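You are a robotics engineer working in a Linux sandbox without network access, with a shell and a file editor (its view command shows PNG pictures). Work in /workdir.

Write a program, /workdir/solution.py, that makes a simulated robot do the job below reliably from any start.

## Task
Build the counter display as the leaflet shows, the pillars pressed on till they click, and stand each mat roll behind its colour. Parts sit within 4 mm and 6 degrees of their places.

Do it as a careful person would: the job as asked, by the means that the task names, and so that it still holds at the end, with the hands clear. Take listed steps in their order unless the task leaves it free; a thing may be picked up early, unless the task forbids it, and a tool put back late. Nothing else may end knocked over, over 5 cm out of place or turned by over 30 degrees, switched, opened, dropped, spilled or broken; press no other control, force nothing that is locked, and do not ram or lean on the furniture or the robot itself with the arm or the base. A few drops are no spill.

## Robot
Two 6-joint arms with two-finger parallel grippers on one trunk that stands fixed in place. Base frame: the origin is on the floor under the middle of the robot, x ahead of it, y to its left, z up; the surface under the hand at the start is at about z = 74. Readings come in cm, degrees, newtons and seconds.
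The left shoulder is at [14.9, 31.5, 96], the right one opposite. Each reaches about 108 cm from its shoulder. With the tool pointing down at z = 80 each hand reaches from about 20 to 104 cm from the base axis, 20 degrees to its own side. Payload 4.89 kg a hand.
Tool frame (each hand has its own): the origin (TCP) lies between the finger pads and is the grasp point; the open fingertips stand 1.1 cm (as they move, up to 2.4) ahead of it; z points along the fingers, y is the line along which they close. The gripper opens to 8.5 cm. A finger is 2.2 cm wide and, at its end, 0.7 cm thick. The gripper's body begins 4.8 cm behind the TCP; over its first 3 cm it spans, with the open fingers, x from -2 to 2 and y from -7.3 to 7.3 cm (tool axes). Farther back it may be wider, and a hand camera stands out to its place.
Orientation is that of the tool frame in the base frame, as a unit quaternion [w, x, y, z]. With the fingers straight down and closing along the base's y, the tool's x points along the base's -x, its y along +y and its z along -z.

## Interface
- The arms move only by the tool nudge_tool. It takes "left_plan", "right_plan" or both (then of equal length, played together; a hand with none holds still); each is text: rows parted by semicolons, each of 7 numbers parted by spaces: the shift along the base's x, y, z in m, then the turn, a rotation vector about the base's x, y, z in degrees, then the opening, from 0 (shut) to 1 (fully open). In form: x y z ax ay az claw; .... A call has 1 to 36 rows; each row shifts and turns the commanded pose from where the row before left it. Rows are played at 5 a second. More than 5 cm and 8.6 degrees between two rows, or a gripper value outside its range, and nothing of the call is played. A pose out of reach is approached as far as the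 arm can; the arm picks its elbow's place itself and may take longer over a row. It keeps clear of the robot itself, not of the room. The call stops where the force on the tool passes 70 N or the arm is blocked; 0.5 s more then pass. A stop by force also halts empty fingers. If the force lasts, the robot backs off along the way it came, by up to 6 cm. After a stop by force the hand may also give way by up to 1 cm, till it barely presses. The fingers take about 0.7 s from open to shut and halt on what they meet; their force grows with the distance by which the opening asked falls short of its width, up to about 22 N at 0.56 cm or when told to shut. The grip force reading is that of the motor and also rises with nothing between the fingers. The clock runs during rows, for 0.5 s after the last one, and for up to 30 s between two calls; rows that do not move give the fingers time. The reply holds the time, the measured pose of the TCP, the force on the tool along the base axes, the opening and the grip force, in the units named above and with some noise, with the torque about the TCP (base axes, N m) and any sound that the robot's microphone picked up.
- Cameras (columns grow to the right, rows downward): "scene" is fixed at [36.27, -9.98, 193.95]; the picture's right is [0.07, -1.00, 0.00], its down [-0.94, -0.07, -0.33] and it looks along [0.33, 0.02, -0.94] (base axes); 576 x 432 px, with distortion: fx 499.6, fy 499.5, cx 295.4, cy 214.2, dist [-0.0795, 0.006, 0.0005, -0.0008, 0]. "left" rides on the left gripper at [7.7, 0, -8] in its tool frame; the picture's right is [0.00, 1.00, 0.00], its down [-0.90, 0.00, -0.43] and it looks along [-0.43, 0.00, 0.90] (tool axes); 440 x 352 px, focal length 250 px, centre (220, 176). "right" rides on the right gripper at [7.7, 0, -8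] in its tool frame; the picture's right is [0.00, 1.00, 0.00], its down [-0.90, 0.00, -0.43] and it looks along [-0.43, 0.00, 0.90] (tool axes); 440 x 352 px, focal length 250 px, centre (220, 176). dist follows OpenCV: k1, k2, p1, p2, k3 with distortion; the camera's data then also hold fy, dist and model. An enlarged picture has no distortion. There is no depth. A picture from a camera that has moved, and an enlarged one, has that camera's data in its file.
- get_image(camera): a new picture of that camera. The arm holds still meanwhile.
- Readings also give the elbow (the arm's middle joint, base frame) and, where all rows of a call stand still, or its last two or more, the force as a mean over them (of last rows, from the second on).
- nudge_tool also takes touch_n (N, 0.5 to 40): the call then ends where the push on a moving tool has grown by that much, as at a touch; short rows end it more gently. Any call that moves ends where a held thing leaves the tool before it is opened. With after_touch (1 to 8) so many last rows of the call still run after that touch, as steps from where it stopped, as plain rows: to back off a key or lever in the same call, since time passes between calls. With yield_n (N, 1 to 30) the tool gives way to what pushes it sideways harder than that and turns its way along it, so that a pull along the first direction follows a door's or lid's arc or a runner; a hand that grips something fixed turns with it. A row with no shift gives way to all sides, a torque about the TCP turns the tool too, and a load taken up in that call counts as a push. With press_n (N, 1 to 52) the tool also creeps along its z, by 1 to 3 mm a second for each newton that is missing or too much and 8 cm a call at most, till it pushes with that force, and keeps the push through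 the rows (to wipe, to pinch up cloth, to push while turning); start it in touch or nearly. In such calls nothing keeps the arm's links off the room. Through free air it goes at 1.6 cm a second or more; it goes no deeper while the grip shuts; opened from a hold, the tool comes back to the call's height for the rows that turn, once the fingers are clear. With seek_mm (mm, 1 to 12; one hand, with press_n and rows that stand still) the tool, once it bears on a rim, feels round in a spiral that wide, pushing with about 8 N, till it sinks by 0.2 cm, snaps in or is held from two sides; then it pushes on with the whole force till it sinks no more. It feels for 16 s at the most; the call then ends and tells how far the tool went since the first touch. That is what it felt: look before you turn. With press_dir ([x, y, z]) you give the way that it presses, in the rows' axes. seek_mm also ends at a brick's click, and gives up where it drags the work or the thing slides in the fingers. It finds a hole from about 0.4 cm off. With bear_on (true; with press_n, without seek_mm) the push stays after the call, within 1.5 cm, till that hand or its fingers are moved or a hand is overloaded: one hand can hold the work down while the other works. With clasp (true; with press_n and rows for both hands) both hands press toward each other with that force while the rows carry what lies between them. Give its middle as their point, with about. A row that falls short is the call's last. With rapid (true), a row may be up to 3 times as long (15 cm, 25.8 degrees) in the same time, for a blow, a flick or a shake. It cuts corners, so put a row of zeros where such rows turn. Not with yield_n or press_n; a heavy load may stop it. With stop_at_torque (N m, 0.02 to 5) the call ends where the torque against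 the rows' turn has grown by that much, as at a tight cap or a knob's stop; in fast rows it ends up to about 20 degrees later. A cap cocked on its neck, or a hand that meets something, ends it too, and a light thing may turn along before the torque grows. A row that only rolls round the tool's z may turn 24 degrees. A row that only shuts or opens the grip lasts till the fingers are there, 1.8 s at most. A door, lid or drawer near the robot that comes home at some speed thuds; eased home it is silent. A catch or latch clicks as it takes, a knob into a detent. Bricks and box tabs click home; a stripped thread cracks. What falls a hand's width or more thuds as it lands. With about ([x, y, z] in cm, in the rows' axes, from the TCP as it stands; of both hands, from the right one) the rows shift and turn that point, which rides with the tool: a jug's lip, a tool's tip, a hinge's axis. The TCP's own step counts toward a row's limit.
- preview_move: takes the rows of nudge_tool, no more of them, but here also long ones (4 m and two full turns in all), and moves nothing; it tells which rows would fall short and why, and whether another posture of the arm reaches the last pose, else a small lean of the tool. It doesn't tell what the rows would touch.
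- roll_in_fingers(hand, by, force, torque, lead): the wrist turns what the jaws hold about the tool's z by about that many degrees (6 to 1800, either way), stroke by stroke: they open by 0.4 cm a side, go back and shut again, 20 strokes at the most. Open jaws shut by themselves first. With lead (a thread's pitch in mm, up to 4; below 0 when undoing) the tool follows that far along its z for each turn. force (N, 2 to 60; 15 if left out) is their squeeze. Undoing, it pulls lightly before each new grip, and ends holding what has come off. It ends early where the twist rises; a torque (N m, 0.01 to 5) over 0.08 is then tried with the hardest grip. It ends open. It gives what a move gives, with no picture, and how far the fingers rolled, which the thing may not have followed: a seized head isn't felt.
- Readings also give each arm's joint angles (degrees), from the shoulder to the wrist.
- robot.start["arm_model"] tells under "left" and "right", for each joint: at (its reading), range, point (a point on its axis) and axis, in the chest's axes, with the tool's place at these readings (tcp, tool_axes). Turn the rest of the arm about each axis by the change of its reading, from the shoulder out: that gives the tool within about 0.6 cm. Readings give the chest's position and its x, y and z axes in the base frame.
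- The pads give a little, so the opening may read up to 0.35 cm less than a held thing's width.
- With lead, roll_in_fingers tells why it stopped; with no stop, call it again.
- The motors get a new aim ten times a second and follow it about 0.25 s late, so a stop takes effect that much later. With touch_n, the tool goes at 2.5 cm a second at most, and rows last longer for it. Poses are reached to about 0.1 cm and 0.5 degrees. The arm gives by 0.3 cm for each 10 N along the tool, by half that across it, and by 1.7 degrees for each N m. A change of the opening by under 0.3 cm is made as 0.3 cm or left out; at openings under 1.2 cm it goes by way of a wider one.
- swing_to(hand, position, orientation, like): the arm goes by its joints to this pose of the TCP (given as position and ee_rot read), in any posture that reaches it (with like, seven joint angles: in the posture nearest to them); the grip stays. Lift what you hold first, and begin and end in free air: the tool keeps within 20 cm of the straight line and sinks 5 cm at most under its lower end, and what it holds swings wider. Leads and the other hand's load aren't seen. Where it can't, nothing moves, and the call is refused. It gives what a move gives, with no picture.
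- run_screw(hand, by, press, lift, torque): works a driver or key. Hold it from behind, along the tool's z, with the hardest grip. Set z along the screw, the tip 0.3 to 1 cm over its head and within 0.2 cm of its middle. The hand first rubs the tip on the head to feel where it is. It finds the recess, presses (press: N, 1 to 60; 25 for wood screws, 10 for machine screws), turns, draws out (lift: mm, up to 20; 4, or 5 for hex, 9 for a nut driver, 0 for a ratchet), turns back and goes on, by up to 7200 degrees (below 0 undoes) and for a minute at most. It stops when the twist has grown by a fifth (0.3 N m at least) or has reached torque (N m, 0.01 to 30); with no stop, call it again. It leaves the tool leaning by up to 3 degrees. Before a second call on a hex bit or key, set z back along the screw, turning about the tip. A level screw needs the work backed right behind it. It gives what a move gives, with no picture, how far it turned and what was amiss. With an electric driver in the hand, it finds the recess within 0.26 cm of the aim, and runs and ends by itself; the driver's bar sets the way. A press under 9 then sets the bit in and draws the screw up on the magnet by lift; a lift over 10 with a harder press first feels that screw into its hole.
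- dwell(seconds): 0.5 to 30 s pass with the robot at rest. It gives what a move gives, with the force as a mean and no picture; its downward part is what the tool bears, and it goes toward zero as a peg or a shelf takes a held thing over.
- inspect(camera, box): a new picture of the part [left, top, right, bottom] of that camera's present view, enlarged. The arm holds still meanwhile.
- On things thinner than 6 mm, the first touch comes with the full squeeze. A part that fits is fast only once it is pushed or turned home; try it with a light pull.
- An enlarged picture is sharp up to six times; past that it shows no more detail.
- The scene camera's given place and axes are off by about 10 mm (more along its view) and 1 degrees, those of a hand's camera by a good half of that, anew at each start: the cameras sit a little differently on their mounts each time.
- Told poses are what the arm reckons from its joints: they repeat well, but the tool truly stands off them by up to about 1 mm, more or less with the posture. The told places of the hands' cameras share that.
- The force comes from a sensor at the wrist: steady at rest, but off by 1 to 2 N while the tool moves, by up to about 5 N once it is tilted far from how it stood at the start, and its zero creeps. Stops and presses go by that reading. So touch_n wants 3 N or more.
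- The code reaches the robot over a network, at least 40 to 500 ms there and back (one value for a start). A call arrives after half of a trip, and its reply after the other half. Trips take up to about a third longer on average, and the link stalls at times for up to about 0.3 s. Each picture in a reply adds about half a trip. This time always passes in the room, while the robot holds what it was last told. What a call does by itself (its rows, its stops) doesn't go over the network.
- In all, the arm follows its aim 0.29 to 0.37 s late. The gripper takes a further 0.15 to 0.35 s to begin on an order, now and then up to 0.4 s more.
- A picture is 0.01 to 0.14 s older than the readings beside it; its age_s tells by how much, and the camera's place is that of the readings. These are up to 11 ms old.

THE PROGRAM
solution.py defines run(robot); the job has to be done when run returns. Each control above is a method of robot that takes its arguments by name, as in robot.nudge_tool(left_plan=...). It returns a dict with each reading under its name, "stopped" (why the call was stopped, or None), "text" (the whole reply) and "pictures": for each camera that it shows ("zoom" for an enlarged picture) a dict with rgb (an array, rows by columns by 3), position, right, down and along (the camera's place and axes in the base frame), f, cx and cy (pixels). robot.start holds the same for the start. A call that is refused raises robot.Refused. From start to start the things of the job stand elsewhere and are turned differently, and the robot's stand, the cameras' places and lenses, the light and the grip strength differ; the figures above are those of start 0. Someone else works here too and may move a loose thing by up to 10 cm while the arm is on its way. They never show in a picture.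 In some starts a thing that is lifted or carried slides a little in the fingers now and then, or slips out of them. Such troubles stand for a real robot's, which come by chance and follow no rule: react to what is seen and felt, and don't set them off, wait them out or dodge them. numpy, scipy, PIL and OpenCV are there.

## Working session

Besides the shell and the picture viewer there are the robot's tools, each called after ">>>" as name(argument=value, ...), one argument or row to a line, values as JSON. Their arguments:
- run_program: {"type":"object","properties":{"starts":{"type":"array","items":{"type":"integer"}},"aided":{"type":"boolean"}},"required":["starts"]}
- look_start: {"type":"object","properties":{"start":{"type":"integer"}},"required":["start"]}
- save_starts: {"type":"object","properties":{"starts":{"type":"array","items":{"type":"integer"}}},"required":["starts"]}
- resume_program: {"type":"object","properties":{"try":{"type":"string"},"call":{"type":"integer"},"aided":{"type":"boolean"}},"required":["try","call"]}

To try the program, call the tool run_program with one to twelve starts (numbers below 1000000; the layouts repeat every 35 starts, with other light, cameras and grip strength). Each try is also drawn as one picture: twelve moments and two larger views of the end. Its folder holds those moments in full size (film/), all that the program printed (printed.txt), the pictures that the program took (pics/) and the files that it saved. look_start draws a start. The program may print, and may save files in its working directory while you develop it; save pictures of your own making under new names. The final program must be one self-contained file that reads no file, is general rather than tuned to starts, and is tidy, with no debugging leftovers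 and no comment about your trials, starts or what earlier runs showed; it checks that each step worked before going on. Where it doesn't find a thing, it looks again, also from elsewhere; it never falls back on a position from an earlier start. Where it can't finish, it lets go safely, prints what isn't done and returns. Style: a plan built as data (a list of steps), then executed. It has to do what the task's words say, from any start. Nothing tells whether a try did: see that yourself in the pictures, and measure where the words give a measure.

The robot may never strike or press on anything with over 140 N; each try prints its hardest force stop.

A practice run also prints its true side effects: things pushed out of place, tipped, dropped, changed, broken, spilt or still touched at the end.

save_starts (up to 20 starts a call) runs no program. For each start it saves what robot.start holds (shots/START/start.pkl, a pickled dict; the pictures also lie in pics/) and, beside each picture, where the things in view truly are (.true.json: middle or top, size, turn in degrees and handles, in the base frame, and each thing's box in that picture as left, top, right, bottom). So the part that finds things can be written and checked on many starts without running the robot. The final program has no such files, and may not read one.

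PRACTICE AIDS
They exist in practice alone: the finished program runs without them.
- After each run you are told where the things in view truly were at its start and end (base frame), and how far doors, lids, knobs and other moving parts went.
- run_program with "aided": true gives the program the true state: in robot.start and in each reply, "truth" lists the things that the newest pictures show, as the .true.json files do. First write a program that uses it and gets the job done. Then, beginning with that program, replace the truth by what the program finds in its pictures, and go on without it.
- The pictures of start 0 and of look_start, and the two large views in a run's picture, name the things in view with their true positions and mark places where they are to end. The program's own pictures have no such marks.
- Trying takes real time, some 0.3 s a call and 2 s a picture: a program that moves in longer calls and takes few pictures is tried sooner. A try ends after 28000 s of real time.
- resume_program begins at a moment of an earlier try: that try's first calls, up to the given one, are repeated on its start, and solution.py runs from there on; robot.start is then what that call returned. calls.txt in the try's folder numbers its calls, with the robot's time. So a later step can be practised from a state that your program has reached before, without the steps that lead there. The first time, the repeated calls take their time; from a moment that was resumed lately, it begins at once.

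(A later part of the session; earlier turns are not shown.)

```bash
cd /workdir && cat src/p5_cell.py
```

```text
# ---------------------------------------------------------------- the workplace

# Poses of the right hand; the left one's are their mirror images.
PARKED = shift(45, -55, 110) @ DOWN
OVERVIEWS = [shift(60, -25, 113) @ pointing(0, 5), shift(77, -38, 111) @ pointing(90, 0),
             shift(75, -8, 110) @ pointing(-90, 0)]
OTHER_VIEWS = [shift(62, -46, 112) @ pointing(0, 5), shift(86, -24, 112) @ pointing(0, 10, 140),
               shift(66, -4, 112) @ pointing(10, 5)]
LOOSE = ["leaflet", "deck", "card", *COLUMNS, *COLUMNS, "roll holder"] + ["pillar"] * 4


def mirrored(side, pose):
    return MIRROR[side] @ pose @ MIRROR[side]


class Workplace:
    """The two arms and what is known of the things on the table."""

    def __init__(self, robot):
        self.arms = {side: Arm(robot, side) for side in MIRROR}
        self.things = [UNSEEN]
        self.display = []  # the base and the parts that sit on it
        self.table = None  # the outline of the table top, as far as it was seen

    def other(self, arm):
        return next(other for other in self.arms.values() if other is not arm)

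    def loaded(self):
        return [arm for arm in self.arms.values() if arm.load]

    def all_but(self, *excepted):
        return [thing for thing in self.things if thing not in excepted]

    def loose(self, kind):
        return [thing for thing in self.all_but(*self.display) if thing.kind == kind]

    def carrier(self):
        """The part of the display that the next parts go into."""
        return next((part for part in self.display if part.kind == "deck"), self.display[0])

    def marks(self):
        """The parts that show best where the display stands."""
        return self.display if self.carrier().kind == "base" else [self.carrier()]

    # ---- moving

    def gaps(self, arm):
        carried, things = arm.carried(), self.all_but(arm.load) + [THE_TABLE]
        other = self.other(arm).balls()
        return lambda tools: clearance(arm.side, tools, carried, things, other)

    def travel(self, arm, goal, opening=None):
        if arm.play(route(arm.side, arm.tool, goal, self.gaps(arm)) + [goal], opening):
            raise Trouble("the arm was stopped on its way")

    def park(self, arm):
        goal = mirrored(arm.side, PARKED)
        if distance(arm.tool, goal) > 2:
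            self.travel(arm, goal)

    def park_both(self):
        """Parks the arms in whichever order leaves each a free way."""
        first, second = self.arms.values()
        try:
            self.park(first)
        except Trouble:
            self.park(second)
            self.park(first)
        self.park(second)

    def rise(self, arm, height):
        """Goes straight up by so much, or as far as that is free."""
        way = straight(arm.tool, shift(z=height) @ arm.tool)
        gaps = self.gaps(arm)([arm.tool] + way)
        free = np.logical_and.accumulate(gaps[1:] > min(gaps[0] - 0.1, 1.0))
        if free.any():
            arm.go(way[free.sum() - 1])

    def take_turn(self, side):
        self.park(self.other(self.arms[side]))
        return self.arms[side]

    # ---- looking

    def view(self, arm, subjects, distances, dislike):
        """Brings the camera to a free viewpoint on these things, the one disliked least."""
        spots = np.array([subject.middle() for subject in subjects])
        tools = np.concatenate([viewpoints(arm.side, spots.mean(0), away) for away in distances])
        tools = tools[reachable(arm.side, tools)]
        joints, eyes = solve_arm(arm.side, tools)[0], (tools @ CAMERA)[:, :3, 3]
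        sights = spots.mean(0) - eyes
        sights /= np.linalg.norm(sights, axis=1, keepdims=True)
        working = self.other(arm).balls()
        solids = [solid for thing in self.all_but(UNSEEN, *subjects) + [THE_TABLE] for solid in thing.solids()]
        solids += [Solid(shift(*ball[:3]), np.full(3, ball[3]), 0, True) for ball in working if ball[3] > 2]
        corners = subjects[0].solids()[0].corners()
        targets = np.vstack([spots, 0.2 * spots[0] + 0.8 * corners[::len(corners) // 8]])
        hidden = np.mean([np.min([s.entry(spot, eyes, 0.7) for s in solids], 0) < 1 for spot in targets], 0)
        effort = np.abs(joints - solve_arm(arm.side, arm.tool)[0]).max(1) / 150
        costs = dislike(sights, joints) + 10 * hidden + np.nan_to_num(effort) + 3 * strain(arm.side, tools)
        # The other arm may be at work: it needs room to go on downward.
        room = np.vstack([working, working - (0, 0, 6, 0)])
        free = clearance(arm.side, tools, arm.carried(), self.things + [THE_TABLE], room) > 3.5
        if not free.any():
            raise Trouble("no place to look from")
        self.travel(arm, tools[free][costs[free].argmin()])

    def overview(self, views):
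        pictures = {}
        self.park_both()
        for side in MIRROR:
            arm, pictures[side] = self.take_turn(side), []
            for view in views:
                self.travel(arm, mirrored(side, view), None if arm.load else FULL_GAP)
                pictures[side].append(arm.picture())
                if arm.load:
                    pictures[side][-1].blot(arm.balls()[len(hand_balls(0)):len(arm.carried())], 1.5)
        return pictures

    def calibrate(self):
        """Finds the base and, from pictures of it all round, how the cameras sit on the hands."""
        pictures = {side: [] for side in MIRROR}
        for views in (OVERVIEWS, OTHER_VIEWS):
            for side, more in self.overview(views).items():
                pictures[side] += more
            score, base = find("base", sum(pictures.values(), []), [])
            if score > 0.12:
                break
        else:
            raise Trouble("the base is not to be seen")
        for side in ("left", "right"):
            arm = self.take_turn(side)
            for roll in (85, 0, -85, -150):
                self.view(arm, [base], (36, 42),
                          lambda sights, joints: np.abs(joints[:, 5] - roll) / 20 + 4 * sights[:, 2])
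                pictures[side].append(arm.picture())
        every = sum(pictures.values(), [])
        told = {side: pictures[side][0].pose for side in MIRROR}
        mounts = [Freedom(pictures[side], [0.6] * 6) for side in MIRROR]
        fit(every, [base], mounts + [sliding([base])], [base], (2, 1.5, 1, 1, 0.7, 0.5, 0.3))
        face_front(base, every)
        score, deck = find("deck", every, [base])
        marks = [base, deck] if score > 0.3 else [base]
        fit(every, marks, mounts + [sliding([mark]) for mark in marks], marks, FINE)
        if min(support(pictures[side], [base], marks) for side in MIRROR) < 0.65:
            raise Trouble("the pictures of the base do not agree")
        for side, arm in self.arms.items():
            arm.mount = arm.mount @ inv(told[side]) @ pictures[side][0].pose
            arm.hand_margin = 0.35
        self.display, self.things = [base], [UNSEEN] + marks
        self.table = cv2.convexHull(np.float32(GRID[table_share(every, [], 6) > 0.75]))
        return every

    def survey(self, pictures=None):
        """Brings what is known up to date; looks from elsewhere too if anything is missing."""
        pictures = pictures or sum(self.overview(OVERVIEWS).values(), [])
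        if not self.locate(pictures):
            self.things.append(UNSEEN)
            self.locate(pictures + sum(self.overview(OTHER_VIEWS).values(), []))

    def locate(self, pictures):
        """Keeps the things that are where they were and searches for the rest; True if none lack."""
        held = [arm.load for arm in self.loaded()]
        scene = self.all_but(UNSEEN, *held)
        complete = self.locate_display(pictures, scene)
        if complete:
            self.display = [part for part in self.display if part.kind not in (*COLUMNS, "card")
                            or support(pictures, [part], scene, 0.3) > 0.3]
        known = self.display + held + [
            thing for thing in self.all_but(UNSEEN, *self.display, *held)
            if thing.kind == "card holder" or self.settle(pictures, [thing], scene)]
        for number, kind in enumerate(LOOSE):
            if sum(thing.kind == kind for thing in known) <= LOOSE[:number].count(kind):
                score, thing = find(kind, pictures, known)
                if score < (0.42 if kind == "pillar" else 0.2):
                    complete = False
                    known += self.loose(kind) if kind == "leaflet" else []
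                    continue
                known.append(thing)
                if kind == "card":
                    known = [other for other in known if other.kind != "card holder"]
                    known.append(Thing("card holder", thing.pose @ shift(z=-1.6)))
        self.things = known
        for thing in self.all_but(*self.display):
            if thing.kind in COLUMNS:
                self.settle(pictures, [thing], known)
        return complete

    def locate_display(self, pictures, scene):
        carrier = self.carrier()
        if self.settle(pictures, self.marks(), scene, self.display):
            return True
        height = carrier.pose[2, 3] - TABLE_TOP
        _, layers, yaws = RESTS[carrier.kind][0]
        rest = shift(z=height), [(level + height, colours) for level, colours in layers], yaws
        held = [arm.load for arm in self.loaded()]
        score, found = find(carrier.kind, pictures, held, [rest])
        if score < 0.15:
            return False
        if carrier.kind == "base":
            face_front(found, pictures)
        motion = found.pose @ inv(carrier.pose)
        for part in self.display:
            part.pose = motion @ part.pose
        return self.settle(pictures, self.marks(), self.display + held, self.display)

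    def settle(self, pictures, things, scene, group=None):
        """Fits things, with the group that moves along, near their place; tells if they are there."""
        group = group or things
        before = [member.pose for member in group]
        fit(pictures, things, [sliding(group)], scene, (1.0, 0.7) + FINE)
        if support(pictures, things, scene) > 0.45:
            return True
        for member, pose in zip(group, before):
            member.pose = pose
        return False
```

```bash
cd /workdir && cat src/p6_job.py
```

```text
# ---------------------------------------------------------------- picking up and setting down

HEADROOM = 2.5


def is_lying(part):
    return abs(part.pose[2, 2]) < 0.5


def with_holder(work, part):
    return [part] + (work.loose("card holder") if part.kind == "card" else [])


def examine(work, pillar):
    """A closer look at a lying pillar, to tell at which end its peg is."""
    arm = work.take_turn("left" if pillar.middle()[1] > 0 else "right")
    work.view(arm, [pillar], (26, 32, 40), lambda sights, _: 5 * np.linalg.norm(sights + UP, axis=1))
    pictures = [arm.picture(np.vstack([pillar.corners() - 2, pillar.corners() + 2]))]
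    guesses, others = variants(pillar), work.all_but(pillar)
    for guess in guesses:
        fit(pictures, [guess], [sliding([guess])], others, ROUGH + FINE)
    pillar.pose = max(guesses, key=lambda guess: support(pictures, [guess], others, 0.12)).pose
    if not work.settle(pictures, [pillar], work.things):
        raise Trouble("the pillar is not where it was")


def watch(work, arm, things):
    """Brings the other hand's camera to where it sees what this hand handles, and these things."""
    face, weight = things[0].pose[:3, 1], 6 if things[0].kind == "card" else 1
    work.view(work.other(arm), things, (34, 44, 56),
              lambda sights, _: 6 * np.abs(sights[:, 2] + 0.5) - weight * np.abs(sights @ face))


def watcher_picture(work, arm, around):
    picture = work.other(arm).picture(around)
    picture.blot(arm.balls()[:len(hand_balls(0))], 0.6)
    return picture


def pick_up(work, arm, source, number):
    part, handling = source.part, source.handling
    hold = handling.grips[number][1]
    on_part = inv(part.pose) @ source.best(arm.side, number)[1]
    work.travel(arm, part.pose @ on_part @ shift(z=-APPROACH), handling.opening)
    planned = part.pose
    around = np.vstack([part.corners() - 1, part.corners() + 1])
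    if part.kind == "card":
        watch(work, arm, [part])
        picture = watcher_picture(work, arm, around)
    else:
        picture = arm.picture(around)
    if not work.settle([picture], [part], work.things, with_holder(work, part)):
        raise Trouble(f"the {part.kind} is not where it was")
    if distance(planned, part.pose) > 0.8:
        raise Trouble(f"the {part.kind} has moved")
    goal = part.pose @ on_part
    arm.go(goal @ shift(z=-APPROACH + 1))
    if arm.feel(goal, 5) and distance(arm.tool, goal) > 0.3:
        arm.go(arm.tool @ shift(z=-APPROACH))
        raise Trouble(f"something is in the way to the {part.kind}")
    arm.go(goal)
    arm.set_opening(0)
    if not arm.holds(part):
        let_go(arm, part)
        raise Trouble(f"the fingers missed the {part.kind}")
    # The jaws centre the part and turn it to lie flat between them.
    twin = min(handling.twins, key=lambda t: np.abs(inv(t @ hold) @ on_part - np.eye(4)).sum())
    slack = inv(arm.tool) @ part.pose @ twin @ hold
    pitch = turn_between(np.eye(4), slack)[1]
    gripped = arm.tool @ offset([slack[0, 3], 0, slack[2, 3], 0, pitch, 0]) @ inv(hold)
    motion = gripped @ inv(part.pose @ twin)
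    for thing in with_holder(work, part):
        thing.pose = motion @ thing.pose
    part.pose = gripped
    part.squeeze = arm.gap / handling.width if part.kind in COLUMNS else 1.0
    arm.hold(part)
    arm.grip, arm.origin = number, gripped
    arm.go(shift(z=source.rise + 0.5) @ arm.tool, 1.2)


def let_go(arm, part):
    """Eases the grip, so that the part settles between the pads, then opens and backs off."""
    arm.hold(None)
    part.squeeze = 1.0
    arm.play([arm.tool] * 3, HANDLING[part.kind].width + 0.4)
    arm.set_opening(HANDLING[part.kind].opening)
    arm.go(arm.tool @ shift(z=-APPROACH), 1.5)


def set_down(work, arm, pose):
    """Lowers the load at a free place till it bears on something, and lets go of it."""
    part = arm.load
    rise = rise_to_free(Thing(part.kind, pose), work.all_but(part))
    work.park(work.other(arm))
    work.travel(arm, shift(z=rise + HEADROOM) @ pose @ inv(arm.in_hand))
    find_in_hand(work, arm, [arm.picture(part.corners())])
    arm.go(shift(z=rise) @ pose @ inv(arm.in_hand), 1.0)
    arm.feel(shift(z=-1.5) @ pose @ inv(arm.in_hand), 4)
    let_go(arm, part)


def free_places(work, part, near):
    """The stances of a part upright on the bare table, the nearest to this point first."""
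    others = work.all_but(part)
    for x, y in sorted(GRID[::8, ::8].reshape(-1, 2), key=lambda place: np.linalg.norm(place - near)):
        for yaw in range(0, 360, 30) if part.kind == "deck" else [0]:
            standing = Thing(part.kind, shift(x, y, TABLE_TOP) @ turn(z=yaw))
            body = standing.solids()[0]
            if min(cv2.pointPolygonTest(work.table, at[:2].tolist(), True) for at in body.corners()) < 0:
                continue
            balls = body.balls()
            if min((other.gap(balls[:, :3]) - balls[:, 3]).min() for other in others) > 2.5:
                yield Stance(standing, others, HEADROOM)


def put_down(work, arm):
    """Frees a hand of its load: the card goes back into its holder, other parts onto the table."""
    if arm.load.kind == "card":
        return set_down(work, arm, arm.origin)
    for stop in free_places(work, arm.load, arm.origin[:2, 3]):
        if stop.best(arm.side, arm.grip)[0] < 2:
            return set_down(work, arm, stop.gripped(arm.side, arm.grip))
    raise Trouble(f"no room for the {arm.load.kind}")


def move_over(work, source, target):
    """Takes a part to a place on the table from which one grip brings it to its target."""
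    for stop in free_places(work, source.part, target.part.middle()[:2] - (12, 0)):
        if choose_grip(stop, target)[0] < 8:
            cost, side, number = choose_grip(source, stop)
            if cost < np.inf:
                arm = work.take_turn(side)
                pick_up(work, arm, source, number)
                return set_down(work, arm, stop.gripped(side, number))
    raise Trouble(f"no grip serves for the {source.part.kind}")


# ---------------------------------------------------------------- putting in

# How far a part may be off in the fingers: as it was gripped, slid down, or anyhow.
HELD = [0.15, 0.08, 0.03, 0.4, 2.0, 0.4]
SLID = [0.06, 0.08, 0.6, 0.4, 3.0, 0.4]
ASKEW = [1.0, 0.1, 1.0, 1.0, 10.0, 1.0]
WATCHED = ("deck", "card")  # the hand that holds these cannot see where they go
AIMS = np.vstack([np.zeros((2, 3)), circle(6)[[1, 4, 2, 5, 0, 3]], 2 * circle(4)])


def level_frame(tool):
    """The frame at the fingers with z upward and y along the line on which they close."""
    return placed(turn(z=np.degrees(np.arctan2(-tool[0, 1], tool[1, 1]))), tool[:3, 3])


def find_in_hand(work, arm, pictures):
    """Measures how the load sits in the fingers, in which it may have slid or turned."""
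    part, others = arm.load, work.all_but(arm.load)

    def fitted(slide, spread, doubt):
        guess = replace(part, pose=shift(z=-slide) @ part.pose)
        fit(pictures, [guess], [Freedom([guess], spread, [level_frame(arm.tool)])], others, ROUGH + FINE)
        return max(support([p], [guess], others, 0.12) for p in pictures) - doubt, guess

    score, guess = fitted(0, SLID, 0)
    if abs(guess.middle()[2] - part.middle()[2]) < 0.35:
        score, guess = fitted(0, HELD, 0)
    if score < 0.7:
        score, guess = max((score, guess), fitted(1, SLID, 0.04), fitted(2, SLID, 0.08),
                           fitted(0.5, ASKEW, 0.15), key=lambda pair: pair[0])
    if score > 0.3:
        part.pose = guess.pose
        arm.hold(part)


def pictures_of(work, arm, part, seat, enlarged=True):
    """Pictures of a part and its seat: that of the working hand, then that of the watching one."""
    carrier = work.carrier()
    around = (carrier.pose @ seat)[:3, 3] + (4 if part.kind == "pillar" else 7) * circle(8)
    pictures = [arm.picture(np.vstack([part.corners(), around]) if enlarged else None)]
    if part.kind in WATCHED:
        both = np.vstack([part.corners(), carrier.corners()])
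        pictures.append(watcher_picture(work, arm, both if enlarged else None))
    return pictures


def relate(work, pictures, part, freedom):
    """Fits a part and the display in the same pictures; tells whether the display is there."""
    marks, before = work.marks(), [member.pose for member in work.display]
    cameras = [Freedom([picture], [0.15] * 3 + [0.25] * 3) for picture in pictures[1:]]
    fit(pictures, marks, [sliding(work.display, 0.7)], work.things, ROUGH)
    fit(pictures, marks + [part], [sliding(work.display, 0.3), freedom] + cameras, work.things, FINE)
    if support(pictures, marks, work.things) > 0.45:
        return True
    for member, pose in zip(work.display, before):
        member.pose = pose
    return False


def sight_in(work, arm, seat):
    """Measures how the load sits in the hand and where the display stands; False if it is gone."""
    part = arm.load
    pictures = pictures_of(work, arm, part, seat)
    find_in_hand(work, arm, pictures)
    steady = Freedom([part], [0.04] * 3 + [0.2] * 3, [level_frame(arm.tool)])
    if not relate(work, pictures, part, steady):
        part.pose = arm.tool @ arm.in_hand
        return False
    arm.hold(part)
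    return True


def hover(work, arm, place):
    """Carries the load to above its place on the base; returns the seat on the carrier."""
    part = arm.load
    target = Stance(Thing(part.kind, work.display[0].pose @ place), work.all_but(part), HEADROOM)
    if target.best(arm.side, arm.grip)[0] == np.inf:
        raise Trouble(f"this grip does not serve for the {part.kind}")
    seated = target.gripped(arm.side, arm.grip)
    work.park(work.other(arm))
    work.travel(arm, shift(z=target.lift) @ seated @ inv(arm.in_hand))
    if part.kind in WATCHED:
        watch(work, arm, [part] + work.marks())
    return inv(work.carrier().pose) @ seated, target.rise


def line_up(work, arm, seat, rise):
    """Brings the load straight over its seat, so high above it; False if the display is gone."""
    for _ in range(4):
        if not sight_in(work, arm, seat):
            return False
        wanted = shift(z=rise) @ work.carrier().pose @ seat
        error = replace(arm.load, pose=wanted).corners() - arm.load.corners()
        if np.abs(error[:, :2]).max() > 1.0:
            arm.go(shift(z=HEADROOM) @ wanted @ inv(arm.in_hand), 1.0)
            continue
        arm.go(wanted @ inv(arm.in_hand), 1.0)
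        if np.abs(error[:, :2]).max() < 0.15 and np.abs(error[:, 2]).max() < HEADROOM + 0.5:
            break
    return True


def put_in(work, arm, place):
    """Carries the load to its place and lowers it in; returns its seat on the carrier."""
    part = arm.load
    seat, rise = hover(work, arm, place)
    for aim in AIMS * (0.19 if part.kind == "pillar" else 0.3):
        if not line_up(work, arm, seat, rise):
            pictures = pictures_of(work, arm, part, seat, False)
            work.rise(arm, 12)
            if not work.locate_display(pictures + pictures_of(work, arm, part, seat, False), work.things):
                raise Trouble("the display is not where it was")
            seat, rise = hover(work, arm, place)
            continue
        aside = shift(*level_frame(arm.tool)[:3, :3] @ aim)
        goal = aside @ work.carrier().pose @ seat @ inv(arm.in_hand)
        if any(aim):
            arm.go(shift(z=rise) @ goal)
        arm.feel(shift(z=-0.6) @ goal, 9 if part.kind == "pillar" else 6)
        short = arm.tool[2, 3] - goal[2, 3]
        if short < 0.45:
            return seat
        arm.go(shift(z=max(rise, short + 1.2)) @ goal, 1.0)
    raise Trouble(f"the {part.kind} does not go in")


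def press_home(arm, force):
    """Pushes straight down; tells whether the catch has clicked."""
    if "snap" not in arm.heard:
        arm.feel(shift(z=-2.0) @ arm.tool, force, 0.25)
    return "snap" in arm.heard


def press_with_fingertips(arm, pillar):
    """Pushes on a pillar's peg with the shut fingers; tells whether it has clicked."""
    corner = np.sign(arm.tool[2, 0]) * -1.0 * min(abs(arm.tool[2, 0]) * 8, 1)
    on_peg = placed(arm.tool, apply(pillar.pose, 7.1 * UP)) @ shift(-corner, 0, -fingertip(0))
    arm.go(shift(z=2) @ arm.tool)
    arm.set_opening(0)
    arm.go(shift(z=1.5) @ on_peg)
    arm.feel(shift(z=-0.5) @ on_peg, 4)
    clicked = press_home(arm, 28)
    arm.go(shift(z=APPROACH) @ on_peg)
    return clicked


def check_seat(work, arm, part, seat):
    """Looks at the part just let go of; it has to sit in its seat."""
    pictures = pictures_of(work, arm, part, seat)
    relate(work, pictures, part, Freedom([part], [0.3, 0.3, 0.5, 2, 2, 2 * (part.kind in WATCHED)]))
    seated = Thing(part.kind, work.carrier().pose @ seat)
    if max(support([picture], [part], work.things) for picture in pictures) < 0.35:
        raise Trouble(f"the {part.kind} is not in its seat")
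    if np.linalg.norm(part.middle() - seated.middle()) > 0.55:
        raise Trouble(f"the {part.kind} does not sit right")


# ---------------------------------------------------------------- the job

ATTEMPTS, ROUNDS = 5, 3


@dataclass
class Step:
    """One part to be fitted, its place on the base and, once done, the part that sits there."""
    kind: str
    place: np.ndarray
    name: str
    part: Thing = None


def make_plan(base):
    """The leaflet's steps. Of like parts the farthest go first, so the hand need not pass them."""
    def farthest_first(places, side):
        shoulder = apply(inv(base.pose) @ MIRROR[side], SHOULDER)[:2]
        return sorted(places, key=lambda place: -np.linalg.norm(place - shoulder))

    colour_at = {x: kind for kind, x in COLUMNS.items()}
    plan = [Step("pillar", shift(x, y, 2.0), f"pillar {number + 1} on its stud")
            for number, (x, y) in enumerate(farthest_first(STUDS, "right"))]
    plan += [Step("deck", shift(z=8.0), "the deck on the pillars")]
    plan += [Step(colour_at[x], shift(x, y, 1.2), f"the {'front' if y < 0 else 'back'} {colour_at[x]}")
             for x, y in farthest_first(RECESSES, "left")]
    return plan + [Step("card", shift(0, SLOT, 8.6), "the header card in its slot")]


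def choose_part(work, step):
    """The loose part that suits a step best, as it stands and as it is to stand."""
    seated = Thing(step.kind, work.display[0].pose @ step.place)
    parts = work.loose(step.kind)
    in_the_way = [part for part in parts if seated.gap(part.middle()) < 2]
    if not parts:
        raise Trouble(f"no {step.kind} is to be seen")
    return min(((Stance(part, work.all_but(part), skews=SKEWS if step.kind == "card" else (0,)),
                 Stance(seated, work.all_but(part), HEADROOM)) for part in in_the_way or parts),
               key=lambda stances: choose_grip(*stances)[0])


def fetch(work, step):
    """Takes a part for this step with a grip that serves at its place; returns the arm."""
    source, target = choose_part(work, step)
    if step.kind == "pillar" and is_lying(source.part):
        examine(work, source.part)
        source, target = choose_part(work, step)
    if choose_grip(source, target)[0] >= BLIND and step.kind != "card":
        move_over(work, source, target)
        source, target = choose_part(work, step)
    cost, side, number = choose_grip(source, target)
    if cost == np.inf:
        raise Trouble(f"no grip serves for the {step.kind}")
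    arm = work.take_turn(side)
    pick_up(work, arm, source, number)
    return arm


def fit_part(work, step):
    arm = next(iter(work.loaded()), None) or fetch(work, step)
    part, arm.heard = arm.load, ""
    seat = put_in(work, arm, step.place)
    fast = step.kind != "pillar" or press_home(arm, 20)
    part.pose = work.carrier().pose @ seat
    let_go(arm, part)
    check_seat(work, arm, part, seat)
    part.pose = work.carrier().pose @ seat
    if not fast and not press_with_fingertips(arm, part):
        raise Trouble("the pillar has not clicked")
    work.display.append(part)
    step.part = part


def free_hands(work, keep=None):
    """Forgets a load that is gone and puts down one that is held, unless it is of this kind."""
    for arm in work.loaded():
        if not arm.holds(arm.load):
            work.things.remove(arm.load)
            arm.hold(None)
        elif arm.load.kind != keep:
            put_down(work, arm)


def carry_out(work, step):
    """Does a step; after a trouble it surveys the table and tries anew."""
    for attempt in range(ATTEMPTS):
        try:
            if attempt:
                free_hands(work, keep="card")
                work.survey()
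            return fit_part(work, step)
        except Trouble as trouble:
            print(f"{step.name}: {trouble}")
    raise Trouble(f"gave up on {step.name}")


def withdraw(work):
    """Leaves the hands empty and clear of everything."""
    try:
        free_hands(work)
    except Trouble as trouble:
        print(trouble)
        for arm in work.loaded():
            arm.feel(placed(arm.tool, at_height(arm.tool[:2, 3], 0)), 4)
            let_go(arm, arm.load)
    work.park_both()


def open_steps(work, plan):
    return [step for step in plan if step.part not in work.display]


def run(robot):
    work, plan = Workplace(robot), []
    try:
        work.survey(work.calibrate())
        plan = make_plan(work.display[0])
        for _ in range(ROUNDS):
            for step in open_steps(work, plan):
                carry_out(work, step)
            work.survey()
            if not open_steps(work, plan):
                break
    except Trouble as trouble:
        print(trouble)
    try:
        withdraw(work)
    except Trouble as trouble:
        print(f"clearing the hands: {trouble}")
    undone = [step.name for step in open_steps(work, plan)] if plan else ["everything"]
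    print("Not done: " + ", ".join(undone) if undone else "The display is built.")
```

```bash
cd /workdir && cat wrap.py show.py sm.py mkdev.sh; ls runs | tail -30; ls runs/019_start1
```

```text
# ================================================================ development wrapper
import pickle, time, traceback
_LOG = open('log.txt', 'w'); _PICS = []; _STATE = {'clock': 0, 'truth': {}, 'depth': 0, 'calls': 0}
np.set_printoptions(formatter={'float_kind': lambda v: f'{v:.2f}'.replace('0.', '.', int(abs(v) < .995)).replace('-.00', '0').replace('.00', '0' if abs(v) < .5 else '')}, linewidth=200)
def log(*a):
    print(f"{_STATE['clock']:6.1f} #{_STATE['calls']:<3}" + ' ' * _STATE['depth'], *a, file=_LOG, flush=True)
class _Spy:
    def __init__(s, r): s.r = r; s.start = r.start; s.Refused = r.Refused
    def __getattr__(s, n):
        def call(**k):
            r = getattr(s.r, n)(**k); _STATE['calls'] += 1
            _STATE['clock'] = r.get('clock', _STATE['clock'])
            if r.get('truth') is not None and r.get('pictures'): _STATE['truth'] = r['truth']
            if n == 'nudge_tool':
                side = 'left' if 'left_plan' in k else 'right'
                if r['stopped'] or r.get('heard') or 'touch_n' in k:
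                    log('.', side[0], k.get('touch_n'), str(r['stopped'])[:0 if 'as was asked' in str(r['stopped']) else 200], 'heard' if r.get('heard') else '', r.get('heard') or '', 'p', r[side + '_position'], 'F', r[side + '_wrist_force'], 'gap', r[side + '_finger_gap'])
            return r
        return call
_pinit = Picture.__init__
def _pi(s, shot, pose, gains):
    _pinit(s, shot, pose, gains); s.shot = shot; s.number = len(_PICS); s.truth = _STATE['truth']; _PICS.append(s)
Picture.__init__ = _pi
_NAMES = {'base': 'display base', 'deck': 'hole deck', 'card': 'header card', 'pillar': 'pillar', 'roll holder': 'roll holder', 'leaflet': 'leaflet'}
def _terr(t, pics):
    c = apply(t.pose, [0, 0, {'pillar': 3.55, 'leaflet': 13.25, 'base': 1.5, 'deck': 1.3, 'roll holder': 1.6}.get(t.kind, 7.5)])
    q = min((x for p in pics for x in (p.truth or []) if x['name'] == _NAMES.get(t.kind, 'mat roll')), key=lambda x: np.linalg.norm(c - x['centre']), default=None)
    return '' if q is None else f"err {c - q['centre']}" + (f" yaw {(yaw_of(t.pose) - q['yaw'] + 90) % 180 - 90:.1f}" if t.kind in ('base', 'deck', 'card') else '') + f" tilt {np.degrees(np.arccos(min(1, abs(t.pose[2, 2])))):.1f}/{q['tilt']}"
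_SNAPS = []
def _snap(tag, pics, things, scene):
    _SNAPS.append((tag, [(p.number, p.pose.copy(), p.labels == 0) for p in pics[:6]], [scene.index(t) if t in scene else None for t in things], [(t.kind, t.pose.copy(), t.squeeze) for t in scene]))
def _wrap(owner, name, after=None):
    f = getattr(owner, name) if isinstance(owner, type) else owner[name]
    def g(*a, **k):
        pre = after(a, None, None) if after else None
        _STATE['depth'] += 1
        try: r = f(*a, **k)
        except Trouble as e:
            if not getattr(e, 'told', 0): log('!!', name, type(e).__name__, e); e.told = 1
            raise
        finally: _STATE['depth'] -= 1
        if after: after(a, r, pre or True)
        return r
    setattr(owner, name, g) if isinstance(owner, type) else owner.__setitem__(name, g)
def _a_settle(a, r, pre):
    t = a[2][0]
    if pre is None: return [t.pose]
    if len(a[1]) <= 4 or not r:
        log('settle', t.kind, r, 'pic', a[1][0].number, 'moved', (t.pose - pre[0])[:3, 3], f'sup {support(a[1], a[2], a[3]):.2f}', _terr(t, a[1]))
        _snap('settle', a[1], a[2], list(a[3]))
def _a_sight(a, r, pre):
    w, arm = a[0], a[1]
    if pre is None: return [arm.in_hand, w.carrier().pose, len(_PICS)]
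    P = _PICS[pre[2]:]; d = arm.in_hand @ inv(pre[0])
    log('sight', r, 'pic', pre[2], 'inhand', d[:3, 3], turn_between(np.eye(4), d), f'sup {support(P, [arm.load], w.things):.2f}', 'carrier', (w.carrier().pose - pre[1])[:2, 3], f'{yaw_of(w.carrier().pose @ inv(pre[1])):.2f} sup {support(P, w.marks(), w.things):.2f}', _terr(arm.load, P), '|', _terr(w.carrier(), P).split(' tilt')[0])
    _snap('sight', P, [arm.load] + w.marks(), list(w.things))
def _a_check(a, r, pre):
    pass
_cs = check_seat
def check_seat(work, arm, part, seat):
    n = len(_PICS)
    try: _cs(work, arm, part, seat)
    finally:
        P = _PICS[n:]; d = inv(work.carrier().pose @ seat) @ part.pose
        log('CHECK pic', n, 'off', d[:3, 3], turn_between(np.eye(4), d), f'sup {support(P, [part], work.things):.2f} carrier {support(P, work.marks(), work.things):.2f}', _terr(part, P))
        _snap('check', P, [part] + work.marks(), list(work.things))
def _a_pick(a, r, pre):
    if pre is None:
        G = a[2].handling.grips[a[3]][1]
        log('PICK', a[2].part.kind, a[1].side, 'grip', a[3], f'tilt {np.degrees(np.arctan2(G[0, 2], -G[2, 2])):.0f}', 'at', a[2].part.pose[:3, 3], f'cost {a[2].best(a[1].side, a[3])[0]:.1f}')
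def _a_locate(a, r, pre):
    if pre is not None:
        log('LOCATE', r, ' '.join(f'{t.kind[:4]}{"*" * (t in a[0].display)} {support(a[1], [t], a[0].things):.2f}' + (' ' + _terr(t, a[1])[4:].split(']')[0] + ']' if max([0] + [abs(float(v)) for v in _terr(t, a[1])[5:].split(']')[0].split()]) > .3 else '') for t in a[0].things if t.kind not in ('card holder', 'unseen')))
        _snap('locate', a[1], [t for t in a[0].things if t.kind not in ('card holder', 'unseen')], list(a[0].things))
def _a_step(a, r, pre):
    if pre is None: log('STEP', a[1].name)
_wrap(Workplace, 'settle', _a_settle); _wrap(Workplace, 'locate', _a_locate)
_wrap(globals(), 'sight_in', _a_sight); _wrap(globals(), 'pick_up', _a_pick); _wrap(globals(), 'fit_part', _a_step)
for _n in ('travel', 'calibrate', 'survey', 'view'): _wrap(Workplace, _n)
for _n in _EXTRA: _wrap(globals(), _n, lambda a, r, pre, _n=_n: log(_n, '->', r if isinstance(r, bool) else '') if pre and _n not in ('hover', 'put_in', 'check_seat', 'fetch') else None)
_run = run
def run(robot):
    t0 = time.time()
    try: _run(_Spy(robot))
    except Exception: log(traceback.format_exc()); print(traceback.format_exc()[-400:])
    log('END', f'real {time.time() - t0:.0f}s cpu {time.process_time():.0f}s pics {len(_PICS)}')
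    pickle.dump(([dict(p.shot, pose=p.pose, gains=p.gains, truth=p.truth) for p in _PICS], _SNAPS), open('dev.pkl', 'wb'))
from dev import *
import sys
def load_run(d): return pickle.load(open(glob.glob(f'runs/{d}*')[0]+'/dev.pkl','rb'))
def snap(D,n):
    """picture n with its last snapshot"""
    shots,snaps=D; sh=shots[n]; pic=Picture(sh,sh['pose'],sh['gains']); pic.rgb=sh['rgb']
    for tag,pics,idx,scene in reversed(snaps):
        for k,pose,mask in pics:
            if k==n:
                pic.pose=pose; pic.labels[mask]=0; S=[Thing(*t) for t in scene]
                return pic,[S[i] for i in idx if i is not None],S
    return pic,[],[]
if __name__=='__main__':
    ims=[];lab=[]
    for a in sys.argv[1:]:
        if '_' in a: D=load_run(a); continue
        pic,T,S=snap(D,int(a)); im=overlay(pic,T,S); m=pic.labels==0; im[m]=im[m]*.6+np.array([40,0,40]); ims.append(im); lab.append(a)
    sheet(ims,'v/a.png',3 if len(ims)!=4 else 2,1 if len(ims)>4 else 1.3,lab)
import sys,glob,re
for d in sorted(glob.glob(f'runs/{sys.argv[1]}_*'),key=lambda x:int(x.split('start')[1])):
    L=open(d+'/log.txt').read().splitlines(); o=[]; cur=None
    for l in L:
        w=l.split()
        if 'STEP' in l: cur=[w[4][:2] if w[3]=='pillar' else ''.join(x[0] for x in w[4:6]) ,'',0,'']; cur[0]=('P' if w[3]=='pillar' else '')+cur[0]; o.append(cur)
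        elif cur is None: continue
        elif 'PICK' in l: m=re.search(r'(left|right) grip \d+ tilt (\S+)',l); cur[1]+=m[1][0].upper()+m[2]
        elif re.search(r'\. [lr] [69] ',l): cur[2]+=1
        elif '!!' in l: cur[3]+=' !'+l.split('Trouble')[1][:34]
        elif 'sight False' in l: cur[3]+=' gone'
        elif 'press_with' in l: cur[3]+=' tips'
        elif 'sight True' in l:
            v=[float(x) for x in re.search(r'inhand \[(.*?)\] \[(.*?)\]',l)[1].split()]; r=[float(x) for x in re.search(r'inhand \[(.*?)\] \[(.*?)\]',l)[2].split()]
            if max(map(abs,v))>.6 or max(map(abs,r))>3: cur[3]+=f' slid{max(map(abs,v)):.1f}/{max(map(abs,r)):.0f}'
    print(d.split('_')[1],' '.join(f"{a}:{b}{'x'+str(n) if n!=1 else ''}{'('+t.strip()+')' if t else ''}" for a,b,n,t in o), L[-1].split('END')[0].split()[0]+'s', 'TRACEBACK' if any('Traceback' in l for l in L) else '')
#!/bin/bash
cd /workdir; (cat src/p*.py; echo; echo "_EXTRA=[n for n in ('press_home','examine','press_with_fingertips','move_over','put_down','set_down','final_check','free_hands','hover','put_in','check_seat','fetch') if n in globals()]"; cat wrap.py) > solution.py; python3 -m py_compile solution.py
008_start22
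008_start3
008_start5
008_start6
008_start9
009_start6
010_start0
010_start6
011_start0
012_start0
013_start0
013_start6
014_start0
014_start6
015_start0
015_start6
016_start0
016_start6
017_start0
017_start6
018_start1
018_start2
018_start3
018_start9
019_start1
019_start18
019_start2
019_start3
019_start5
019_start9
calls.txt
dev.pkl
film
film.png
log.txt
pics
printed.txt
solution.py
```

```bash
cd /workdir && python3 sm.py 019; grep -n "" runs/019_start1/log.txt | tail -80 | cut -c1-260
```

```text
start1 P1:R15 P2:R15 P3:L15 P4:L45 do:R0L30 bp:R20 bp:L20 fp:L20x3 br:L20 fp:L20 fr:L20 hc:L55x3(! the card does not sit right) hc:L55x0(! the card has moved) hc:L-55x0(! the card has moved) hc:L55x0(! the card has moved) hc:L-55x0(! the card has moved) 831.2s 
start2 P1:L15 P2:R15 P3:R15 P4:R45 do:R-0 br:L20 fr:L20 bp:L20 fp:L20 bp:L20x3 fp:L20x3 hc:L-55x0(! something is in the way to the ca) hc:L-55x0(! something is in the way to the ca) hc:L-55 737.8s 
start3 P1:R15(slid0.2/3) P2:L15 P3:L15 P4:R15(slid0.2/3) do:R0 fp:R20 fp:L20 fr:R20 bp:L20x2 bp:R20 br:R20 hc:L-55x0(! the card is not where it was) hc:L-55x0(! the card is not where it was) hc:L-55x0(! the card is not where it was) hc:L-55x0(! the card is not where it was) hc:L-55x0(! the card is not where it was) 733.9s 
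start5 P1:L15 P2:R15 P3:L45 P4:L45x2 do:R-0x12(! the deck does not go in) do:R0x12(! the deck does not go in) do:R0x0(! the deck is not where it was) do:R0x12(! the deck does not go in) do:R0x12(! the deck does not go in) 1153.8s 
start9 P1:L30 P2:L30(! the pillar does not sit right) P2:L30x0(gone ! the display is not where it was ! the pose is out of reach ! the pose is out of reach ! the pose is out of reach ! the pose is out of reach) 255.4s 
start18 P1:L15 P2:R15 P3:R15 P4:R15 do:R-45x0(! the deck is not where it was) do:R-15R0(! the deck is not in its seat) do:x0(! no deck is to be seen) do:x0(! no deck is to be seen) do:x0(! no deck is to be seen) 647.3s 
62: 374.4 #154    settle pink roll True pic 37 moved [.11 .04 0] sup 0.77 err [.13 -.03 0] tilt 0.0/0
63: 378.3 #156    . l 5 None   p [78.63, 23.92, 88.4] F [-0.4, 0.3, 0.9] gap 4.77
64: 387.9 #161   sight True pic 38 inhand [-.02 0 -.06] [-.10 .36 .06] sup 0.67 carrier [0 -.04] -0.11 sup 0.95 err [.03 0 .06] tilt 0.4/0 | err [.04 -.01 0] yaw 0.0
65: 390.3 #163   sight True pic 39 inhand [.03 0 -.04] [.03 -.18 .01] sup 0.69 carrier [-.02 0] 0.04 sup 0.97 err [.02 .05 .17] tilt 0.4/0 | err [.02 -.01 0] yaw 0.1
66: 396.8 #165   . l 6    p [86.74, -6.45, 89.09] F [0.4, 0.8, 0.9] gap 2.72
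67: 401.7 #169   CHECK pic 40 off [.31 .06 .03] [.11 -1.39 .02] sup 0.76 carrier 0.94 err [.22 -.08 .03] tilt 1.4/0
68: 401.7 #169 STEP the front purple roll
69: 401.7 #169   PICK purple roll left grip 4 tilt 20 at [84.41 25.48 74.60] cost 0.1
70: 405.7 #171    settle purple roll True pic 41 moved [.09 -.07 0] sup 0.85 err [.10 -.08 0] tilt 0.0/0
71: 409.8 #173    . l 5 None   p [84.26, 25.52, 88.35] F [0.5, 0.2, 0.3] gap 4.71
72: 419.7 #178   sight True pic 42 inhand [.24 0 .53] [-.06 -1.25 .05] sup 0.53 carrier [.02 .02] 0.15 sup 0.97 err [.25 -.06 -.50] tilt 1.6/0 | err [.03 -.01 0] yaw 0.2
73: 421.8 #180   sight True pic 43 inhand [.02 0 -.02] [.02 -.16 .03] sup 0.55 carrier [-.01 .01] -0.11 sup 0.97 err [.14 -.08 -.58] tilt 0.1/2 | err [.02 0 0] yaw 0.1
74: 425.6 #182   . l 6    p [81.66, -12.9, 96.07] F [0.5, 0.5, -0.4] gap 2.72
75: 427.0 #184   sight True pic 44 inhand [.02 .01 -.02] [.06 -.28 .01] sup 0.54 carrier [-.02 .04] 0.06 sup 0.96 err [.19 -.03 -.53] tilt 0.1/1 | err [-.01 -.06 0] yaw 0.1
76: 431.0 #186   . l 6    p [81.73, -12.89, 96.06] F [0.1, 0.7, -0.2] gap 2.72
77: 432.3 #188   sight True pic 45 inhand [.02 0 -.02] [-.03 -.42 .02] sup 0.55 carrier [-.01 -.01] 0.02 sup 0.97 err [.22 -.07 -.56] tilt 0.5/1 | err [-.01 -.07 0] yaw 0.2
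78: 440.0 #191   . l 6 None   p [81.97, -12.75, 89.03] F [0.4, -0.4, 2.7] gap 2.72
79: 444.9 #195   CHECK pic 46 off [.31 .05 -.02] [-.43 -1.18 .10] sup 0.72 carrier 0.96 err [.24 -.08 -.02] tilt 1.3/0
80: 444.9 #195 STEP the back red roll
81: 444.9 #195   PICK red roll left grip 4 tilt 20 at [82.06 12.74 74.60] cost 0.0
82: 448.7 #197    settle red roll True pic 47 moved [.14 -.02 0] sup 0.75 err [.10 .01 0] tilt 0.0/0
83: 452.6 #199    . l 5 None   p [81.93, 12.84, 88.43] F [-0.2, 0.1, 0.6] gap 4.71
84: 461.5 #204   sight True pic 48 inhand [-.01 -.01 -.02] [-.01 .27 .01] sup 0.68 carrier [-.01 -.02] -0.02 sup 0.95 err [.07 -.07 .05] tilt 0.5/0 | err [-.01 -.07 0] yaw 0.0
85: 468.6 #206   . l 6    p [85.95, -0.52, 88.97] F [0.6, 0.3, 1.0] gap 2.72
86: 473.3 #210   CHECK pic 49 off [.41 .01 -.04] [-.27 -1.41 -.07] sup 0.83 carrier 0.92 err [.17 -.23 -.05] tilt 1.4/0
87: 473.3 #210 STEP the front pink roll
88: 473.3 #210   PICK pink roll left grip 4 tilt 20 at [87.63 14.35 74.60] cost 0.1
89: 476.8 #212    settle pink roll True pic 50 moved [0 -.11 0] sup 0.86 err [.04 -.06 0] tilt 0.0/0
90: 481.2 #214    . l 5 None   p [87.47, 14.43, 88.4] F [-0.1, 0.2, 0.2] gap 4.71
91: 490.4 #219   sight True pic 51 inhand [.06 0 -.13] [-.12 -.20 .06] sup 0.68 carrier [.01 .01] -0.03 sup 0.96 err [.04 -.07 .14] tilt 0.3/0 | err [0 -.07 0] yaw 0.1
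92: 497.3 #221   . l 6    p [80.92, -7.02, 88.95] F [0.6, 0.0, 1.4] gap 2.72
93: 502.4 #225   CHECK pic 52 off [.34 .09 .04] [.21 -1.64 .03] sup 0.72 carrier 0.95 err [.18 -.15 .04] tilt 1.7/0
94: 502.4 #225 STEP the front red roll
95: 502.4 #225   PICK red roll left grip 4 tilt 20 at [86.01 19.92 74.60] cost 0.0
96: 506.2 #227    settle red roll True pic 53 moved [.08 -.02 0] sup 0.65 err [.09 .01 0] tilt 0.0/0
97: 510.1 #229    . l 5 None   p [85.84, 19.93, 88.4] F [0.0, 0.0, 0.4] gap 4.71
98: 518.5 #234   sight True pic 54 inhand [0 0 -.09] [-.15 .08 .05] sup 0.56 carrier [.01 .06] 0.01 sup 0.93 err [.06 -.03 .08] tilt 0.4/0 | err [.01 -.05 0] yaw 0.1
99: 525.7 #236   . l 6    p [80.28, -1.23, 88.91] F [0.3, 0.2, 0.8] gap 2.72
100: 530.6 #240   CHECK pic 55 off [.43 -.11 0] [-.55 -1.35 -.04] sup 0.68 carrier 0.94 err [.10 -.24 0] tilt 1.5/0
101: 530.6 #240 STEP the header card in its slot
102: 530.6 #240   PICK card left grip 50 tilt 55 at [101.96 22.36 75.60] cost 8.0
103: 542.7 #243    settle card True pic 56 moved [.20 .06 0] sup 0.69 err [.16 .02 0] yaw -0.4 tilt 0.0/0
104: 545.1 #245    . l 5 None   p [101.38, 26.36, 91.72] F [0.8, 0.4, -1.5] gap 4.01
105: 565.6 #253   sight True pic 57 inhand [.03 .03 .03] [-.46 .37 .20] sup 0.77 carrier [-.05 -.06] 0.06 sup 0.95 err [.07 -.03 -.04] yaw 0.7 tilt 0.4/0 | err [-.04 -.15 0] yaw 0.2
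106: 568.1 #256   sight True pic 59 inhand [.02 .06 .02] [-.32 .15 .12] sup 0.76 carrier [0 .03] -0.00 sup 0.96 err [.24 -.07 -.10] yaw 0.3 tilt 0.4/1 | err [-.04 -.12 0] yaw 0.2
107: 570.2 #259   sight True pic 61 inhand [.02 .03 .02] [.06 .04 -.28] sup 0.80 carrier [.02 -.03] -0.01 sup 0.96 err [.25 -.05 -.08] yaw 0.4 tilt 0.5/1 | err [-.03 -.15 0] yaw 0.2
108: 574.0 #261   . l 6    p [90.27, -1.97, 100.77] F [1.5, -0.2, -0.5] gap 0.4
109: 575.4 #264   sight True pic 63 inhand [.02 .05 .02] [-.07 .36 -.05] sup 0.78 carrier [-.01 .03] 0.01 sup 0.96 err [.25 -.05 -.14] yaw 0.6 tilt 0.1/1 | err [-.03 -.12 0] yaw 0.2
110: 579.4 #266   . l 6    p [90.21, -2.0, 100.76] F [1.2, 0.2, -1.5] gap 0.4
111: 580.7 #269   sight True pic 65 inhand [.02 .06 .03] [-.22 .63 .16] sup 0.77 carrier [-.03 .01] 0.01 sup 0.94 err [.37 -.01 -.22] yaw 1.2 tilt 0.7/0 | err [-.06 -.10 0] yaw 0.2
112: 582.9 #272   sight True pic 67 inhand [.03 .03 .03] [-.08 .04 .07] sup 0.80 carrier [0 .01] -0.04 sup 0.95 err [.39 .06 -.23] yaw 1.2 tilt 0.3/1 | err [-.07 -.09 0] yaw 0.1
113: 588.4 #275   . l 6    p [90.41, -2.0, 99.36] F [1.5, 0.1, -0.8] gap 0.4
114: 593.1 #280   CHECK pic 69 off [1.13 .43 .62] [.59 -3.40 3.23] sup 0.61 carrier 0.95 err [.32 .05 -.40] yaw 3.4 tilt 3.5/7
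115: 593.1 #280   !! check_seat Trouble the card does not sit right
116: 593.1 #280 free_hands -> 
117: 638.6 #295  LOCATE True base* 0.72 pill* 0.46 pill* 0.21 pill* 0.54 pill* 0.51 deck* 0.94 purp* 0.70 pink* 0.65 purp* 0.66 red * 0.70 pink* 0.63 red * 0.70 leaf 0.75 card 0.55 [.25 .27 -.40] roll 0.93
118: 638.6 #295 STEP the header card in its slot
119: 638.6 #295   PICK card left grip 50 tilt 55 at [91.39 -6.96 83.22] cost 0.1
120: 651.4 #298    settle card True pic 77 moved [.82 .16 0] sup 0.83 err [1.03 .42 -.40] yaw 8.7 tilt 3.5/7
121: 651.4 #298    !! pick_up Trouble the card has moved
122: 651.4 #298 free_hands -> 
123: 695.1 #313  LOCATE True base* 0.67 pill* 0.50 pill* 0.21 pill* 0.51 pill* 0.41 deck* 0.95 purp* 0.73 pink* 0.60 purp* 0.65 red * 0.74 pink* 0.63 red * 0.69 leaf 0.77 card 0.56 [.26 .23 -.40] roll 0.94
124: 695.1 #313 STEP the header card in its slot
125: 695.1 #313   PICK card left grip 51 tilt -55 at [91.40 -7 83.22] cost 0.1
126: 708.0 #316    settle card True pic 84 moved [.81 .20 0] sup 0.82 err [1.03 .41 -.40] yaw 8.6 tilt 3.5/7
127: 708.0 #316    !! pick_up Trouble the card has moved
128: 708.0 #316 free_hands -> 
129: 752.2 #331  LOCATE True base* 0.68 pill* 0.46 pill* 0.21 pill* 0.52 pill* 0.45 deck* 0.94 purp* 0.73 pink* 0.64 purp* 0.68 red * 0.67 pink* 0.60 red * 0.71 leaf 0.76 card 0.55 [.25 .27 -.40] roll 0.95
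130: 752.2 #331 STEP the header card in its slot
131: 752.2 #331   PICK card left grip 50 tilt 55 at [91.39 -6.96 83.22] cost 0.1
132: 765.0 #334    settle card True pic 91 moved [.80 .17 0] sup 0.82 err [1.01 .42 -.40] yaw 8.6 tilt 3.5/7
133: 765.0 #334    !! pick_up Trouble the card has moved
134: 765.0 #334 free_hands -> 
135: 808.8 #349  LOCATE True base* 0.71 pill* 0.54 pill* 0.21 pill* 0.56 pill* 0.61 deck* 0.95 purp* 0.72 pink* 0.61 purp* 0.65 red * 0.72 pink* 0.60 red * 0.70 leaf 0.76 card 0.56 [.26 .27 -.40] roll 0.94
136: 808.8 #349 STEP the header card in its slot
137: 808.8 #349   PICK card left grip 51 tilt -55 at [91.40 -6.96 83.22] cost 0.1
138: 821.4 #352    settle card True pic 98 moved [.82 .15 0] sup 0.81 err [1.03 .40 -.40] yaw 8.7 tilt 3.5/7
139: 821.4 #352    !! pick_up Trouble the card has moved
140: 821.4 #352 free_hands -> 
141: 831.2 #354 END real 531s cpu 89s pics 99
```

```bash
cd /workdir && python3 show.py 019_start1 57 58 61 62 69 70
```

```text
(no output)
```

View /workdir/v/a.png

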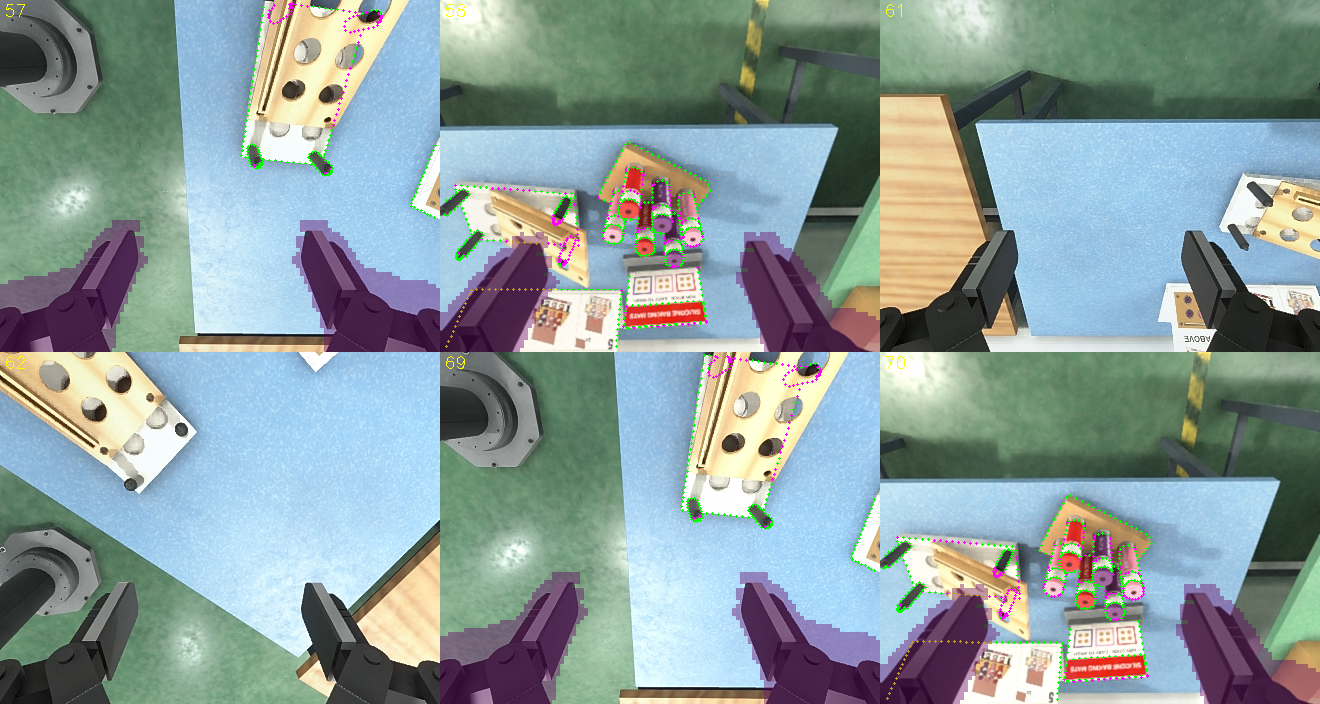

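```bash
cd /workdir && sed -i "s|glob.glob(f'runs/{d}\*')\[0\]+'/dev.pkl'|f'runs/{d}/dev.pkl'|" show.py && python3 show.py 019_start1 57 58 61 62 69 70
```

```text
(no output)
```

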